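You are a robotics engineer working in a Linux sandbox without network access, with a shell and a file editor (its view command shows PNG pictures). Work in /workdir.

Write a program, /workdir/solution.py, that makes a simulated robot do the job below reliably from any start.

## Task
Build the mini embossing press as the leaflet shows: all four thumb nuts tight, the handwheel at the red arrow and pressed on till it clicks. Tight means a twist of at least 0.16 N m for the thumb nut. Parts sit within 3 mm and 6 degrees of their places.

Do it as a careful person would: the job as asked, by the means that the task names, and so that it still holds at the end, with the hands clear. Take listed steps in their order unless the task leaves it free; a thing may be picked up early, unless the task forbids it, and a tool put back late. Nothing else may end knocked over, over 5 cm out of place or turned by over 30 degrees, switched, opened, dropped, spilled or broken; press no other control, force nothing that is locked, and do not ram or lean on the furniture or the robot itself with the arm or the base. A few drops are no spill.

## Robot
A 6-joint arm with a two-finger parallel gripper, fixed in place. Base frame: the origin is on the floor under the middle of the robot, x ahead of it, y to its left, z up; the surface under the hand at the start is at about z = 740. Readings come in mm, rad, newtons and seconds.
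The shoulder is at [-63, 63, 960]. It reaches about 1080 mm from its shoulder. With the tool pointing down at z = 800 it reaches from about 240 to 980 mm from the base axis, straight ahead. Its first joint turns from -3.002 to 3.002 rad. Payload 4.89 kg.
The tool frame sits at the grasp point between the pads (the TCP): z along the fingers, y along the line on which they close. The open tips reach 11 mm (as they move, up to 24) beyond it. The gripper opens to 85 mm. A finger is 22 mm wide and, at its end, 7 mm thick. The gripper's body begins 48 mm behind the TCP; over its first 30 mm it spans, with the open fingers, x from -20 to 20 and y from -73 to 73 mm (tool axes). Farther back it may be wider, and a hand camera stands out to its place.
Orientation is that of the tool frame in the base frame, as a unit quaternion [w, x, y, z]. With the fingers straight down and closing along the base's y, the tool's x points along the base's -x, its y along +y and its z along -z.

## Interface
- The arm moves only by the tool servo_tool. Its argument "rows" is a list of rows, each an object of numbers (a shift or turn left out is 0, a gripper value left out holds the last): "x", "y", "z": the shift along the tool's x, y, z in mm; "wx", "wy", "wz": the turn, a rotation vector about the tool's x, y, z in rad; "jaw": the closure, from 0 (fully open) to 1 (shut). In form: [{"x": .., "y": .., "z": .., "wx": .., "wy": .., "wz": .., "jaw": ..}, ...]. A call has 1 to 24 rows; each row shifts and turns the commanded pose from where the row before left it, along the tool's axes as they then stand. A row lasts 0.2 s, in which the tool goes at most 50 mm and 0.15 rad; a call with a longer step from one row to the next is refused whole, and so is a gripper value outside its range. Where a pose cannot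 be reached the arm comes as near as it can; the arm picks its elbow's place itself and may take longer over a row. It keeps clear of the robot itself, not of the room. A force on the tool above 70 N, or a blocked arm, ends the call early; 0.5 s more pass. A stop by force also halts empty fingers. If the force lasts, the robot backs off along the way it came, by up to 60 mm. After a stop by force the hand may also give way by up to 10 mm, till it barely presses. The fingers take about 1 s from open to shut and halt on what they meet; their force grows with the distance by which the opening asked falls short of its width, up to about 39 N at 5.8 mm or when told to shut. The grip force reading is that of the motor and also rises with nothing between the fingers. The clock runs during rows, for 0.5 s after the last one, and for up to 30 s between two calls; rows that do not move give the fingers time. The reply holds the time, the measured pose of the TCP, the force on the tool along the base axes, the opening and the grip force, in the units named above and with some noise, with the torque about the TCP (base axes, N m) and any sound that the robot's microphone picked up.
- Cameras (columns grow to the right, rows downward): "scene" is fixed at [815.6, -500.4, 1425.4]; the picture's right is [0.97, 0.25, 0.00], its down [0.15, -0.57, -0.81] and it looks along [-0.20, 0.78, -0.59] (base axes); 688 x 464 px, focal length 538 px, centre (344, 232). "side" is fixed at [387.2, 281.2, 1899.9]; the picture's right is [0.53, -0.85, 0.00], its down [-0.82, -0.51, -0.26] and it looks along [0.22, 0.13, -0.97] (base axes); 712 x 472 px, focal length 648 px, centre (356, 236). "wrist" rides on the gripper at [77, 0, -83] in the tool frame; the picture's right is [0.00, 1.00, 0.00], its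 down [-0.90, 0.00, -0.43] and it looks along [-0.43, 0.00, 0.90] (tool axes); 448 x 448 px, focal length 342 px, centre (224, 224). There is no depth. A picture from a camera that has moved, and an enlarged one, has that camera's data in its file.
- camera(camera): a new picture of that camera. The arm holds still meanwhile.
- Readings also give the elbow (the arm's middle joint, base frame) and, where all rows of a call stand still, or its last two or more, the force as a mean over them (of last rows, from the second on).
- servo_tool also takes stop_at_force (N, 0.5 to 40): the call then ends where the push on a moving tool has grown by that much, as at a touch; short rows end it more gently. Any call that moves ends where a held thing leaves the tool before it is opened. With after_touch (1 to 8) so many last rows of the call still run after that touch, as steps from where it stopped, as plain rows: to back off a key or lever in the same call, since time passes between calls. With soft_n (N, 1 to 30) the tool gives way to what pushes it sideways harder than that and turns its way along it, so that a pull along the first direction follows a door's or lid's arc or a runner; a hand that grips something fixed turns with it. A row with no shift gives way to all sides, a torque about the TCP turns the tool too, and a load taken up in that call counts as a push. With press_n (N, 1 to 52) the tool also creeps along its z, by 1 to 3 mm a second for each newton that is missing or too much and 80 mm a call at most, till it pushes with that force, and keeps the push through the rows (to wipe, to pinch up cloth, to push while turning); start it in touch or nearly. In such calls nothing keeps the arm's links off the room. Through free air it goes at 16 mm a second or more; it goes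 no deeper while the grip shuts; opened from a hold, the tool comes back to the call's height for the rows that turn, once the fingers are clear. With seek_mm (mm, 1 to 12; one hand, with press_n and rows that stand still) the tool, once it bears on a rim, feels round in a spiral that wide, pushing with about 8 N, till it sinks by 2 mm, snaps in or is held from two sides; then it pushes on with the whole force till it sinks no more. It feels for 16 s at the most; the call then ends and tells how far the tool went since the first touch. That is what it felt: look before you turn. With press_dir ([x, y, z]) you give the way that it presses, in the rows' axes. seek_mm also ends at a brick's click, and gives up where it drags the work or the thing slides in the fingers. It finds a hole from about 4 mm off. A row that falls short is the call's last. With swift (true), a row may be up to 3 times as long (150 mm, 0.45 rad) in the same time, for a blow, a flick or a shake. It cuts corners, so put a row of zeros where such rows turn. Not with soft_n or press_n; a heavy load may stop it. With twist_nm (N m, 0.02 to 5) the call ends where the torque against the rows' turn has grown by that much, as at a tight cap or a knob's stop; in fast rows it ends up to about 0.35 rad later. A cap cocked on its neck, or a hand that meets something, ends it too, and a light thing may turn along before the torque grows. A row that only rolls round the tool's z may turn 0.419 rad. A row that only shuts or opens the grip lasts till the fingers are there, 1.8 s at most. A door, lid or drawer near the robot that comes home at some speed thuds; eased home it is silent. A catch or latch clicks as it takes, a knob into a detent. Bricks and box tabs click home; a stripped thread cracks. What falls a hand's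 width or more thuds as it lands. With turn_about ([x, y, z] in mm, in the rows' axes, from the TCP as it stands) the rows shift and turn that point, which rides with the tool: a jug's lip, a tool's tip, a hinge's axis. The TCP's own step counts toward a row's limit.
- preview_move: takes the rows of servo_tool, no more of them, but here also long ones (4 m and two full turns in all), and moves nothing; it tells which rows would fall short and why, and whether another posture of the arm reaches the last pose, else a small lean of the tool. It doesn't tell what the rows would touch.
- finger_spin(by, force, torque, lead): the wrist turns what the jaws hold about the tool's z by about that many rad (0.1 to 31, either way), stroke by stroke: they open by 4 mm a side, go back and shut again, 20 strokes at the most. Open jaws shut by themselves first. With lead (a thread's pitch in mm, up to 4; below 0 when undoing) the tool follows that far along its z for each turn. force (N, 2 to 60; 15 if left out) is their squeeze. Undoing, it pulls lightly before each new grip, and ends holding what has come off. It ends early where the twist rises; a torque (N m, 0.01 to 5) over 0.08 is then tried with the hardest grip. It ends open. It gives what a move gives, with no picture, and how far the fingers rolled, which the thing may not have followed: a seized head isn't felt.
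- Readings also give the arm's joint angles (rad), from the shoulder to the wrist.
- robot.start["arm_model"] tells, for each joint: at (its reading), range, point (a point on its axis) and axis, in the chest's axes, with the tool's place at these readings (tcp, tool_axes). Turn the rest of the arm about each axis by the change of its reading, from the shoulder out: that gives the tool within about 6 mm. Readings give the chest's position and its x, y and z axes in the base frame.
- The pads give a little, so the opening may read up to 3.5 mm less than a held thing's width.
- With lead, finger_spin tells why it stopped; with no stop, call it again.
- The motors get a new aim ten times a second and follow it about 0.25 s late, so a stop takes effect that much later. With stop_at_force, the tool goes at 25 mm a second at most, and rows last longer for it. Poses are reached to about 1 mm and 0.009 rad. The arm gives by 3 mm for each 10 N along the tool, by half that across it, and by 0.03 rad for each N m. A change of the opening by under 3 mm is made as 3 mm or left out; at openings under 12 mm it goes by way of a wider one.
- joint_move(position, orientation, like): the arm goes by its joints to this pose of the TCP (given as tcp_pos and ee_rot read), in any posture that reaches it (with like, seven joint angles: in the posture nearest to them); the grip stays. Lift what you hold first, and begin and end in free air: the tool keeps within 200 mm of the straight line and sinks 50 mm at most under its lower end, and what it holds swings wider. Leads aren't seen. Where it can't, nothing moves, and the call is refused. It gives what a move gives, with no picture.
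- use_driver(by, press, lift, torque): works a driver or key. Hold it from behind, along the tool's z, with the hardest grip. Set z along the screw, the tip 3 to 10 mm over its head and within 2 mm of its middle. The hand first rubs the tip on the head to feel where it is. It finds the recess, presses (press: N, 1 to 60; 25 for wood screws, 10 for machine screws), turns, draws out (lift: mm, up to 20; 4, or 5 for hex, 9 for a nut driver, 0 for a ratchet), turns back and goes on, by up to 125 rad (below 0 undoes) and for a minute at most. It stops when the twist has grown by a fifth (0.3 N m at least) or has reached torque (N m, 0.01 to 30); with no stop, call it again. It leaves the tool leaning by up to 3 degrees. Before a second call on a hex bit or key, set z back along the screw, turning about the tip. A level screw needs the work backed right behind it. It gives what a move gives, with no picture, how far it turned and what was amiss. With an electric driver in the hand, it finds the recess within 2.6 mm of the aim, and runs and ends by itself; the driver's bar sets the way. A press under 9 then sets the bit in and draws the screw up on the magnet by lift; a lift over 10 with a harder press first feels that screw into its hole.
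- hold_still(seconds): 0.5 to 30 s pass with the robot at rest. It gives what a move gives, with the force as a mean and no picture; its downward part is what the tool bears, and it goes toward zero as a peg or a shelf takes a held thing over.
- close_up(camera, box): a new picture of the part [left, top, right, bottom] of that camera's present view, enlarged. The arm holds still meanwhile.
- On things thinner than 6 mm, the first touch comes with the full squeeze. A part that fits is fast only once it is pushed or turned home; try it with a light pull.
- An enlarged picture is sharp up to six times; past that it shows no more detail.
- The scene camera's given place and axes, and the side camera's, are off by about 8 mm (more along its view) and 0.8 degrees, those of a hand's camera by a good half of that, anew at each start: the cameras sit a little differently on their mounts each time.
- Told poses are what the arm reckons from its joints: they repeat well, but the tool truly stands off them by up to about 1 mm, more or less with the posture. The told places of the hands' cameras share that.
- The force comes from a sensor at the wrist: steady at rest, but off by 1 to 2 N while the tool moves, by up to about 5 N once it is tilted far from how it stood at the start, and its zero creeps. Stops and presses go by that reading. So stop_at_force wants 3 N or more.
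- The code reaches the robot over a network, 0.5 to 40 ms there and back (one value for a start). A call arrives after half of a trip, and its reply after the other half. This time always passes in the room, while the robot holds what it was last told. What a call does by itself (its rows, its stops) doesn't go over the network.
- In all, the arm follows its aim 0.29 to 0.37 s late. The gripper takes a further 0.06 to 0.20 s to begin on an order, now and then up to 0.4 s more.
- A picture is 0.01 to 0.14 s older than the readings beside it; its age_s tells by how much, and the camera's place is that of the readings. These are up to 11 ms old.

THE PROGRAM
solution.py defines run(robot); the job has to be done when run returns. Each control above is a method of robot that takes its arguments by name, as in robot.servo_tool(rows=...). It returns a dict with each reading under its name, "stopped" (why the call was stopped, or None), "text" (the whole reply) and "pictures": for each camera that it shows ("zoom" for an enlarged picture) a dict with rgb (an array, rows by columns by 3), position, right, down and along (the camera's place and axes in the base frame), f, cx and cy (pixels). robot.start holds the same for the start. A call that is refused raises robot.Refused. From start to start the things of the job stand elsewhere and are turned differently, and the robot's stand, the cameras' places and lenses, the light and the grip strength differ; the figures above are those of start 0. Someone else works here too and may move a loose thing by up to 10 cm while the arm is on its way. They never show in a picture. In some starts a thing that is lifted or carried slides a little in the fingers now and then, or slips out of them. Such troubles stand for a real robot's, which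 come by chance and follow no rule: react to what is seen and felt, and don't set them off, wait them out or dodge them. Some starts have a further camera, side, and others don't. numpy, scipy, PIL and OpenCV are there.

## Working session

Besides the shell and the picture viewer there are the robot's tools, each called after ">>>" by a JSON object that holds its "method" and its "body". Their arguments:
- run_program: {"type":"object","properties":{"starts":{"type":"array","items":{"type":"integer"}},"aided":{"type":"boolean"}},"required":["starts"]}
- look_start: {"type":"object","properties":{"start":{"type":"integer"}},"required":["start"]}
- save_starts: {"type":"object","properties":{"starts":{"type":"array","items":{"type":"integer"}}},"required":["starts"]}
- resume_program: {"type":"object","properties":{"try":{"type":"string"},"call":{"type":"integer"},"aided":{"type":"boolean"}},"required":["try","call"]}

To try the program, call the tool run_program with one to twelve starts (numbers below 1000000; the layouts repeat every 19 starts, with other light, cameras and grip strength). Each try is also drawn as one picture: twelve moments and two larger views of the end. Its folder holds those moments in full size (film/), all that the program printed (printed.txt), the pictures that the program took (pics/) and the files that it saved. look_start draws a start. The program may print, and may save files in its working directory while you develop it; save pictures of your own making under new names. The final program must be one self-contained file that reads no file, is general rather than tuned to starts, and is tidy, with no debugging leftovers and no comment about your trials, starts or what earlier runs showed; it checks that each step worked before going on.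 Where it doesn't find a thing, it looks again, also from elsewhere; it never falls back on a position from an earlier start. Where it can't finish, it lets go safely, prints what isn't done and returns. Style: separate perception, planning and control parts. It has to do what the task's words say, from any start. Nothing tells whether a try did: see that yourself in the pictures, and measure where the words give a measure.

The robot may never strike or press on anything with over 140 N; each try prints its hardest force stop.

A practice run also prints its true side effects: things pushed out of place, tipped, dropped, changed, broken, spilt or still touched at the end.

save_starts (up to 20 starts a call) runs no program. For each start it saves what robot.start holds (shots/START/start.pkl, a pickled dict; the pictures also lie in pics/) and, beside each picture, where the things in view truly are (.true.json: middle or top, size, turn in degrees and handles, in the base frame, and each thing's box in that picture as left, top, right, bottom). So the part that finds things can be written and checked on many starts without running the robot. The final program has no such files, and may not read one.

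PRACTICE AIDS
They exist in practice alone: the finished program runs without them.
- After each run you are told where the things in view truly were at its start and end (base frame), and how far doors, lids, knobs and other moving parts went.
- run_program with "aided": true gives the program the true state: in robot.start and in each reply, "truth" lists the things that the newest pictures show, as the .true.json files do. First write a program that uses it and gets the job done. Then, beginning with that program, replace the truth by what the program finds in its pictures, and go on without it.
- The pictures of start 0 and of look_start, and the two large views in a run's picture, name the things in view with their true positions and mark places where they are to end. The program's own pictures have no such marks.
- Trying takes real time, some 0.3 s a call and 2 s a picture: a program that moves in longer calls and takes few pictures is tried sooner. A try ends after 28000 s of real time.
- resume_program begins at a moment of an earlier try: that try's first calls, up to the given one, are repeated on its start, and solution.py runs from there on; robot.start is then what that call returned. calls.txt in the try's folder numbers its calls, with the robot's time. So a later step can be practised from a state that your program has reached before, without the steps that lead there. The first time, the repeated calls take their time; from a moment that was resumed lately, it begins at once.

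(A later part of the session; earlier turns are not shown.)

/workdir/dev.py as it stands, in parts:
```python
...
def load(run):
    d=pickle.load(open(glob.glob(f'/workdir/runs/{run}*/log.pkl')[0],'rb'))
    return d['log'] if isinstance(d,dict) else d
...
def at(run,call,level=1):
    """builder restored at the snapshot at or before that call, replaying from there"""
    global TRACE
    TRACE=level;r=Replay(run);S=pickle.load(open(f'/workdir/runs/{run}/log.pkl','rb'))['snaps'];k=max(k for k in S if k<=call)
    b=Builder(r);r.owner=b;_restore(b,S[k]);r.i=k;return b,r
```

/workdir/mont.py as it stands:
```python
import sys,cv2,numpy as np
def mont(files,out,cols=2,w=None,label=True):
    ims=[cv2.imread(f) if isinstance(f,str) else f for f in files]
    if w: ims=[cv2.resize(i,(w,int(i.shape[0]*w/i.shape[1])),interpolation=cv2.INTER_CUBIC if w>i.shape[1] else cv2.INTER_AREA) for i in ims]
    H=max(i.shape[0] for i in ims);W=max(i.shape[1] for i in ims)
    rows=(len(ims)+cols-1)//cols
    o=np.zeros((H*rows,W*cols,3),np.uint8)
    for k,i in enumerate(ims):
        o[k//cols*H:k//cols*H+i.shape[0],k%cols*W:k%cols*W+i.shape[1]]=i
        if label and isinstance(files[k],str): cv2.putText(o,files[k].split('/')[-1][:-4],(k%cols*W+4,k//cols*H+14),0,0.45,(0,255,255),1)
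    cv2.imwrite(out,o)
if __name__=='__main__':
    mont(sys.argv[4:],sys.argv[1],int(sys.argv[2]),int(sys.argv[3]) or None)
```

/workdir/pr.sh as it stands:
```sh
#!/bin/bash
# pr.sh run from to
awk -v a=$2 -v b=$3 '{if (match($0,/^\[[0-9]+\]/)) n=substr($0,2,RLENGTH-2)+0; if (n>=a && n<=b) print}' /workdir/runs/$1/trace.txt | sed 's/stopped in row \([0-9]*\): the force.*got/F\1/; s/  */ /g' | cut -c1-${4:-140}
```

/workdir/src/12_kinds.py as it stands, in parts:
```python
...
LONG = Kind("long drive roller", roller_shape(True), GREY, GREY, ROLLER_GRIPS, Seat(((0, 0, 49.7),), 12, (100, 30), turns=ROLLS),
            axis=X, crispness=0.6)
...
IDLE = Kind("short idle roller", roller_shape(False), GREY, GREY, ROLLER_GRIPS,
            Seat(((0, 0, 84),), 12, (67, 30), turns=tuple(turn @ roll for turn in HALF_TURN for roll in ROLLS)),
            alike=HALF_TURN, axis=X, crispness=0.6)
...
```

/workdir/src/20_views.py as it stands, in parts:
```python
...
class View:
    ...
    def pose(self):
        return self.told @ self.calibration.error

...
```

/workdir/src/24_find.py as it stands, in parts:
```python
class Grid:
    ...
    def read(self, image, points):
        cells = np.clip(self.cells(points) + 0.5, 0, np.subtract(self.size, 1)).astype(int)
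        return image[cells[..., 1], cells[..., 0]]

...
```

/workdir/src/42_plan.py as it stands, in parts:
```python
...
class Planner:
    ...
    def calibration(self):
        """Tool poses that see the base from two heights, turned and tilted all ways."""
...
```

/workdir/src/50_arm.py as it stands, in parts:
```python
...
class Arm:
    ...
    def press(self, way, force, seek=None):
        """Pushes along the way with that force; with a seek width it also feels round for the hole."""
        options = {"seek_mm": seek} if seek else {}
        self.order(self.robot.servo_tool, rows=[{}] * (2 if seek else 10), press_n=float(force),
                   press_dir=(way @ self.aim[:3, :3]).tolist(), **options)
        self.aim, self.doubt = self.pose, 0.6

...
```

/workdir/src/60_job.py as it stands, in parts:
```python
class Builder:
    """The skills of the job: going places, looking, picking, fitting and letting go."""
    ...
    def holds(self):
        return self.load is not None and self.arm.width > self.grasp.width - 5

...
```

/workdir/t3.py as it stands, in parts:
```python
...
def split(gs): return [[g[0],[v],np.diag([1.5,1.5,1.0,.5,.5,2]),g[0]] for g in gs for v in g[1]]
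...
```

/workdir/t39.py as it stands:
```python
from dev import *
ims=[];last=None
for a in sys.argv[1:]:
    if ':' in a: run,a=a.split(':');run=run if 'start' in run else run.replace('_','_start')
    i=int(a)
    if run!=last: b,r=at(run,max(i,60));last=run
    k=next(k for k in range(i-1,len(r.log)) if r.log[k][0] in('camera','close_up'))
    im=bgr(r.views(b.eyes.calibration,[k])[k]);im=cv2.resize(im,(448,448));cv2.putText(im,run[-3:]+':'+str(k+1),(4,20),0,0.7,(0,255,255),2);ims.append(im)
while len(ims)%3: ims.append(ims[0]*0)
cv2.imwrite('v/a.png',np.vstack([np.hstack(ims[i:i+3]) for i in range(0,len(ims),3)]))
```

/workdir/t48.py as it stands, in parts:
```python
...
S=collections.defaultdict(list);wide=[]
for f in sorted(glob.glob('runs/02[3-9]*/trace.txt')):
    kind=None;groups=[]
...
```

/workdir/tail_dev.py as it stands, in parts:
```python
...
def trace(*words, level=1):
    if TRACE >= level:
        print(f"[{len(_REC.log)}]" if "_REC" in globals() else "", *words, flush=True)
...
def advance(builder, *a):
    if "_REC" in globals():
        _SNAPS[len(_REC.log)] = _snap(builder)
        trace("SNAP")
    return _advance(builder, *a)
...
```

```bash
cd /workdir && ./pr.sh 029_start117 158 185 | grep -v "SNAP\|width"; ./pr.sh 028_start108 160 190 | grep -v "SNAP\|width";  ./pr.sh 026_start26 298 325 | grep -v "SNAP\|width"; cat src/20_views.py
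```

```text
[158] recheck [ 0.4 -1. -0.2 0. 0. 1.5] 0.54
[160] recheck [ 0.7 0.5 -0. 0. 0. -0.9] 0.6
[164] hold [-0.65 0.02 0.02 -0. 1.14 0.31] 0.71
[173] hold [-1.24 0.29 3.3 0.04 -3.98 0.81] 0.46
[173] hold [-1.88 -0.12 8.53 0.05 -9.76 0.06] 0.66
[173] base 1506 [ 0.27 -0.26 0.36 -0.03 0.02 0.04] 0.75
[176] hold [-0.03 0.02 0.51 0.04 -0.59 -0.26] 0.53
[176] hold [-1.84 0.03 1.66 0.05 -0.71 -0.32] 0.49
[176] hold [ -1.59 1.09 7.66 -0.07 -11.44 0.98] 0.58
[176] base 1481 [ 0.01 0.01 0.29 -0.04 0.06 -0.02] 0.78
[178] slide short -0.5 force [0.1 0.4 0.3] off [ 0.2 -0.2 -0.5 -0.5 -0. -0.4]
[182] sits [ 0.3 6.5 -0.8 -0. -0.8 -1.2] 0.61 base [-0.2 -0.1 -0. -0. ]
[161] short idle roller [882. 250. 788.] [-0.06 -0.67 0.74] tilt 12 w 30 42 cost 11.6 put [256. 752. 754.]
[164] recheck [-0.5 0.7 -0.4 -0. -0. 0. ] 0.92
[166] recheck [-0.3 0.1 -0.2 -0. -0. 0.1] 0.79
[170] hold [ 0.23 -0.02 -0.69 -0. 0.75 -0.03] 1.0
[175] hold [ 0.94 0.11 0.34 -0. -1.14 0.01] 0.57
[175] hold [ -4.13 0.6 11.69 -0.01 -12.78 0.03] 0.63
[177] stop: F11 [256.6 758.4 781.9] [-1. 0.7 -2.5] 29.7
[185] astray handwheel [(array([883., 250., 786.]), array([-0.06, -0.67, 0.74]), np.False_)]
Setback: the handwheel cannot be taken as it lies.
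[298] sits [-0.2 0.3 -0.1 -0.2 -0.3 -0.2] 0.86 base [ 0.2 -0.1 -0.2 0.1]
[298] == double bearing done at 531.2
[303] short idle roller [772. 134. 762.] [-0. 0. 1.] tilt 0 w 30 48 cost 0.9 fit [ 0. 0. 84.]
[307] recheck [-1.2 0.9 -0.4 -0. -0. 0.1] 0.68
[309] recheck [ 0.9 -0.6 0.1 0. 0. -0.2] 0.64
[313] hold [-1.02 0.09 2.18 0. -1.88 0.39] 0.49
[313] hold [ -6.35 -0.35 6.47 -0. -11.21 0.29] 0.6
[313] hold [-6.56 -0.38 8.49 0. -8.85 0.29] 0.54
[316] hold [ 0.35 -0.11 -0.03 0. -0.14 0.18] 0.79
[316] base [-0.21 0.22 -0.15 -0.01 0.02 -0.11] 0.73
[319] hold [ 0.19 -0.07 -0.5 -0. 0.36 -0.13] 0.95
[319] base [ 0.01 0.06 -0.05 -0.03 -0.01 0.06] 0.74
[321] stop: F5 [735.2 457.3 839.8] [ 0.7 -0.1 2. ] 29.6
[321] slide short 0.3 force [ 0.7 -0.1 2. ] off [-0.2 -0.3 0.3 -0. 0.2 0.2]
[325] sits [ 0.1 0.1 0.4 0. -0.2 0.1] 1.26 base [-0.1 -0.1 0.2 0. ]
[325] == short idle roller done at 577.0
# ======================================================================================
# Perception
# ======================================================================================

def camera_pose(picture):
    axes = Rotation.from_matrix(np.column_stack([picture[name] for name in ("right", "down", "along")]))
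    return frame(axes.as_matrix(), picture["position"])


def sample(image, pixels, border=cv2.BORDER_REPLICATE):
    return cv2.remap(image, pixels.astype(np.float32), None, cv2.INTER_LINEAR, borderMode=border)


def rising(values, low, high):
    return np.clip((values - low) / (high - low), 0, 1)


def log_colours(rgb):
    """Redness, yellowness and brightness as logarithms, so that exposure only shifts the last."""
    red, green, blue = np.moveaxis(np.log(cv2.GaussianBlur(np.asarray(rgb, np.float32), (0, 0), 0.7) + 4), -1, 0)
    return red - green, green - blue, green


def colour_cast(pictures):
    """How far the camera's rendering of the pale wooden table is off its colour in white light."""
    red, yellow, light = np.concatenate([np.reshape(log_colours(p["rgb"]), (3, -1)) for p in pictures], axis=1)
    wood = (abs(red - 0.15) < 0.2) & (yellow < 0.55) & (light > 4)
    wood &= abs(yellow - np.percentile(yellow[wood], 88) + 0.03) < 0.075
    wood &= light >= np.percentile(light[wood], 55)
    return np.array([np.median(red[wood]) - 0.15, np.median(yellow[wood]) - 0.25])


@dataclass
class Calibration:
    """What is known about one camera beyond its told data."""
    error: np.ndarray = field(default_factory=frame)
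    cast: tuple = (0.0, 0.0)


class View:
    """A picture with its camera, and the hand and its load that stand in front of it."""

    def __init__(self, picture, calibration, tool=None, width=FULL_OPENING, load=None):
        self.rgb = np.asarray(picture["rgb"], np.float32)
        self.told, self.calibration = camera_pose(picture), calibration
        self.focal, self.centre = picture["f"], np.array([picture["cx"], picture["cy"]]) - 0.5
        self.size = np.array(self.rgb.shape[1::-1])
        self.tool, self.known = tool, {}
        self.hand = hand_shape(round(width, 1), whole=False)
        if load:
            self.hand = self.hand.carrying(load.shape, load.pose)

    @property
    def pose(self):
        return self.told @ self.calibration.error

    @property
    def eye(self):
        return self.pose[:3, 3]

    def project(self, points):
        pose = self.pose
        local = (points - pose[:3, 3]) @ pose[:3, :3]
        return local[..., :2] / np.maximum(local[..., 2:], 1.0) * self.focal + self.centre

    def scale(self, point):
        """Pixels to the millimetre at that point."""
        return self.focal / max((point - self.eye) @ self.pose[:3, 2], 1.0)

    def inside(self, pixels, border=4):
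        return ((pixels > border) & (pixels < self.size - 1 - border)).all(-1)

    def silhouette(self, shape, pose, grown=0):
        mask = np.zeros(self.rgb.shape[:2], np.uint8)
        for corners in shape.corners:
            pixels = np.clip(self.project(apply(pose, corners)), -9000, 9000)
            cv2.fillConvexPoly(mask, cv2.convexHull(np.round(pixels).astype(np.int32)), 1)
        return cv2.dilate(mask, np.ones((2 * int(grown) + 1,) * 2, np.uint8))

    def clear(self):
        """1 where the hand does not block the view."""
        if self.tool is None:
            return np.ones(self.rgb.shape[:2], np.float32)
        return 1 - self.silhouette(self.hand, self.tool, 4).astype(np.float32)

    def hand_bodies(self):
        return [] if self.tool is None else self.hand.solid.moved(self.tool, 0.8)

    def likeness(self, *colours):
        """For each pixel, from 0 to 1, how like one of the named colours it is."""
        if colours not in self.known:
            red, yellow, light = log_colours(self.rgb)
            red, yellow = red - np.float32(self.calibration.cast[0]), yellow - np.float32(self.calibration.cast[1])
            rosy = rising(red - yellow, 0.15, 0.35)
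            brass = rising(yellow - red, 0.2, 0.3) * rising(yellow, 0.2, 0.3)
            plain = rising(red, -0.2, -0.1) * (1 - rosy) * (1 - brass)
            warm = plain * rising(yellow, 0.12, 0.19)
            brown = rising(red - 0.4 * yellow, 0.08, 0.11)
            ground = (light + 0.65 * brown)[warm > 0.9]
            light = light - (np.median(ground) if len(ground) > 200 else np.percentile(light, 70))
            black = rising(light + 0.55 * brown, -0.7, -0.9)
            brown = rising(brown + rising(light, -0.2, -0.6), 0.9, 1.5)
            neutral = plain * np.minimum(rising(yellow, 0.2, 0.12), rising(red + yellow, 0.37, 0.27))
            table = dict(wood=warm * (1 - brown), mat=warm * brown, neutral=neutral, rosy=rosy,
                         cream=neutral * rising(light, -0.45, -0.25), dark=neutral * rising(light, -0.15, -0.35),
                         teal=rising(red, -0.08, -0.2), brass=brass, black=black)
            self.known[colours] = np.minimum(sum(table[name] for name in colours), 1).astype(np.float32)
        return self.known[colours]


@dataclass
class Outline:
    """The visible edge samples of a thing in one view."""
    view: View
    points: np.ndarray
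    pixels: np.ndarray
    normals: np.ndarray
    gains: np.ndarray
    weights: np.ndarray
    rim: np.ndarray
    index: np.ndarray

    def slopes(self, origin):
        """How far each sample moves along its normal, in pixels, per unit of a nudge about the origin."""
        return np.column_stack([self.gains, np.radians(np.cross(self.points - origin, self.gains))])


def outline(shape, pose, view, blockers=(), stride=1):
    samples = shape.samples[::stride]
    eye = apply(inv(pose), view.eye)
    sight = unit(eye - samples[:, :3])
    facing = np.einsum("nij,nj->ni", samples[:, 6:12].reshape(-1, 2, 3), sight)
    rim = facing.min(1) < 0
    index = np.flatnonzero((facing.max(1) > 0) & (rim | (samples[:, 12] == 0) | (samples[:, 12] > 0.2) & (samples[:, 12] < 1.2)))
    samples, sight, rim, facing = samples[index], sight[index], rim[index], facing[index]
    tangents, bulge = samples[:, 3:6], unit(samples[:, 6:9] + samples[:, 9:12])
    across = np.cross(tangents, sight)
    weights = samples[:, 13] * stride * norm(across, axis=1)
    across = unit(across) * np.where((across * bulge).sum(1) < 0, -1, 1)[:, None]
    local = samples[:, :3] + samples[:, 12:13] * np.where(rim[:, None], across, bulge)
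    points = apply(pose, local)
    pixels = view.project(points)
    seen = view.inside(pixels) & ~shape.solid.hides(local + 0.3 * (across * rim[:, None] + bulge) + sight, eye)
    blockers = view.hand_bodies() + list(blockers)
    if blockers and seen.any():
        seen[seen] = ~Solid(blockers).hides(points[seen] + 2 * sight[seen] @ pose[:3, :3].T, view.eye)
    points, pixels, turn = points[seen], pixels[seen], pose[:3, :3]
    along = unit(view.project(points + 0.1 * tangents[seen] @ turn.T) - pixels)
    normals = along[:, ::-1] * [1, -1]
    gains = np.column_stack([((view.project(points + 0.01 * a) - pixels) * normals).sum(1) for a in AXES]) * 100
    sign = np.where((gains * (across[seen] @ turn.T)).sum(1) < 0, -1, 1)[:, None]
    weights = weights * np.where(rim | (samples[:, 12] == 0), 1, 0.3)
    return Outline(view, points, pixels, normals * sign, gains * sign, weights[seen], rim[seen],
                   index[seen] * stride)


def find_edges(line, reach, gate=None):
    """For each sample the nearby edge's offset along the normal, in pixels, and how clear it is."""
    steps = np.arange(-np.ceil(reach) - 3, np.ceil(reach) + 3.1, 0.5)
    places = line.pixels[:, None] + steps[:, None] * line.normals[:, None]
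    sideways = line.normals[:, None, ::-1] * [1, -1]
    profile = sum(sample(line.view.rgb, places + k * sideways) for k in (-1, 0, 1)) / 3
    slope = norm(ndimage.gaussian_filter1d(profile, 1.0, axis=1, order=1), axis=2) * 2
    level = profile.mean(2)[:, 1:-1]
    left, middle, right = slope[:, :-2], slope[:, 1:-1], slope[:, 2:]
    peak = (middle > left) & (middle >= right)
    offsets = steps[1:-1] + 0.25 * (left - right) / np.minimum(left - 2 * middle + right, -1e-6)
    contrast = middle / (2.0 + 0.025 * level)
    clarity = peak * contrast ** 2 / (1 + contrast ** 2) * np.sqrt(middle / (middle.max(1, keepdims=True) + 1e-6))
    if gate is not None:
        clarity *= 0.25 + 0.75 * sample(gate, places[:, 1:-1] - 2.5 * line.normals[:, None])
    best = np.arange(len(slope)), (clarity * np.exp(-(steps[1:-1] / reach) ** 2)).argmax(1)
    return np.where(peak[best], offsets[best], 0), clarity[best]
```

```bash
cd /workdir && ./pr.sh 029_start117 182 215 | grep -v "SNAP\|width"; python t39.py 029_117:163 172 175 028_108:169 174 026_26:312
```

```text
[182] sits [ 0.3 6.5 -0.8 -0. -0.8 -1.2] 0.61 base [-0.2 -0.1 -0. -0. ]
[189] sits [-0.1 0.4 1.3 -0. 1.3 -0.5] 0.53 base [-0.1 0.1 -0.1 -0. ]
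[189] == long drive roller done at 322.7
[193] feed table [735. 264. 777.] [ 0. -0. 1.] tilt 0 w 51.9 70 cost 1.9 fit [ 0. -45. 16.]
[197] recheck [ 0.2 -0.3 0.5 -0.2 -0.1 -0. ] 0.95
[199] recheck [-0.1 -0.1 -0.8 0.2 -0. -0.1] 0.9
[203] hold [ 0.83 -0.05 1.42 0.24 -0.19 0.09] 0.9
[205] DROP feed table [695. 305. 849.] to press 176 t 4.0 in 2.8 10.5
Setback: dropped for the test.
[212] sought; missing []
```

View /workdir/v/a.png

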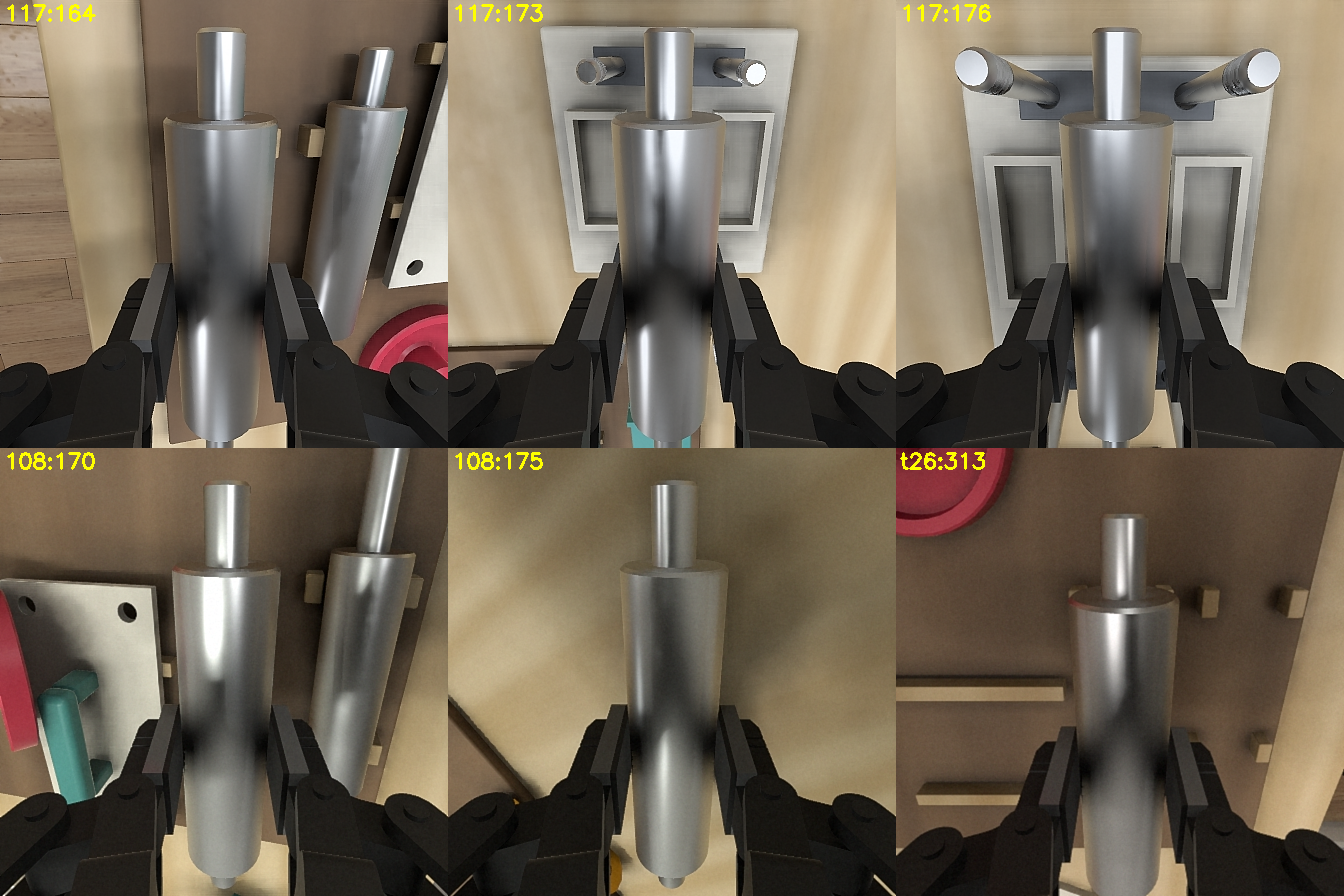

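```bash
cd /workdir && cat > t49.py <<'E'
# collect in-hand views of rollers
from dev import *
import dev
data=[]
orig=Builder.measure_load
def hook(self,view):
    if self.holds() and self.load.kind in (LONG,IDLE):
        data.append(dict(run=cur,snap=c,call=r.i,kind=self.load.kind.name,hold=self.load.pose.copy(),nominal=self.grasp.hold.copy(),cal=(self.eyes.calibration.error,self.eyes.calibration.cast),
          things=[(t.kind.name,t.pose) for t in self.world.loose],press=self.world.press.pose))
    return orig(self,view)
Builder.measure_load=hook
for d in sorted(glob.glob('runs/02[6-9]*'))[int(sys.argv[1])::2]:
    cur=d[5:]
    try: S=pickle.load(open(d+'/log.pkl','rb'))['snaps']
    except Exception: continue
    lines=open(d+'/trace.txt').read().split('\n');calls=[];last=None
    for l in lines:
        if l.endswith('SNAP'): last=int(l[1:l.index(']')])
        if ' roller [' in l and ' tilt ' in l and 'astray' not in l: calls.append((last,LONG if 'long' in l else IDLE))
    for c,kind in calls:
        b,r=at(cur,c,0)
        try: advance(b,kind,0)
        except (End,Setback,Exception) as e: pass
    print(cur,len(data),flush=True)
pickle.dump(data,open(f'held_{sys.argv[1]}.pkl','wb'))
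E
(python t49.py 0 | tail -1) & (python t49.py 1 | tail -1); wait
```

```text
029_start119 90
029_start118 95
```

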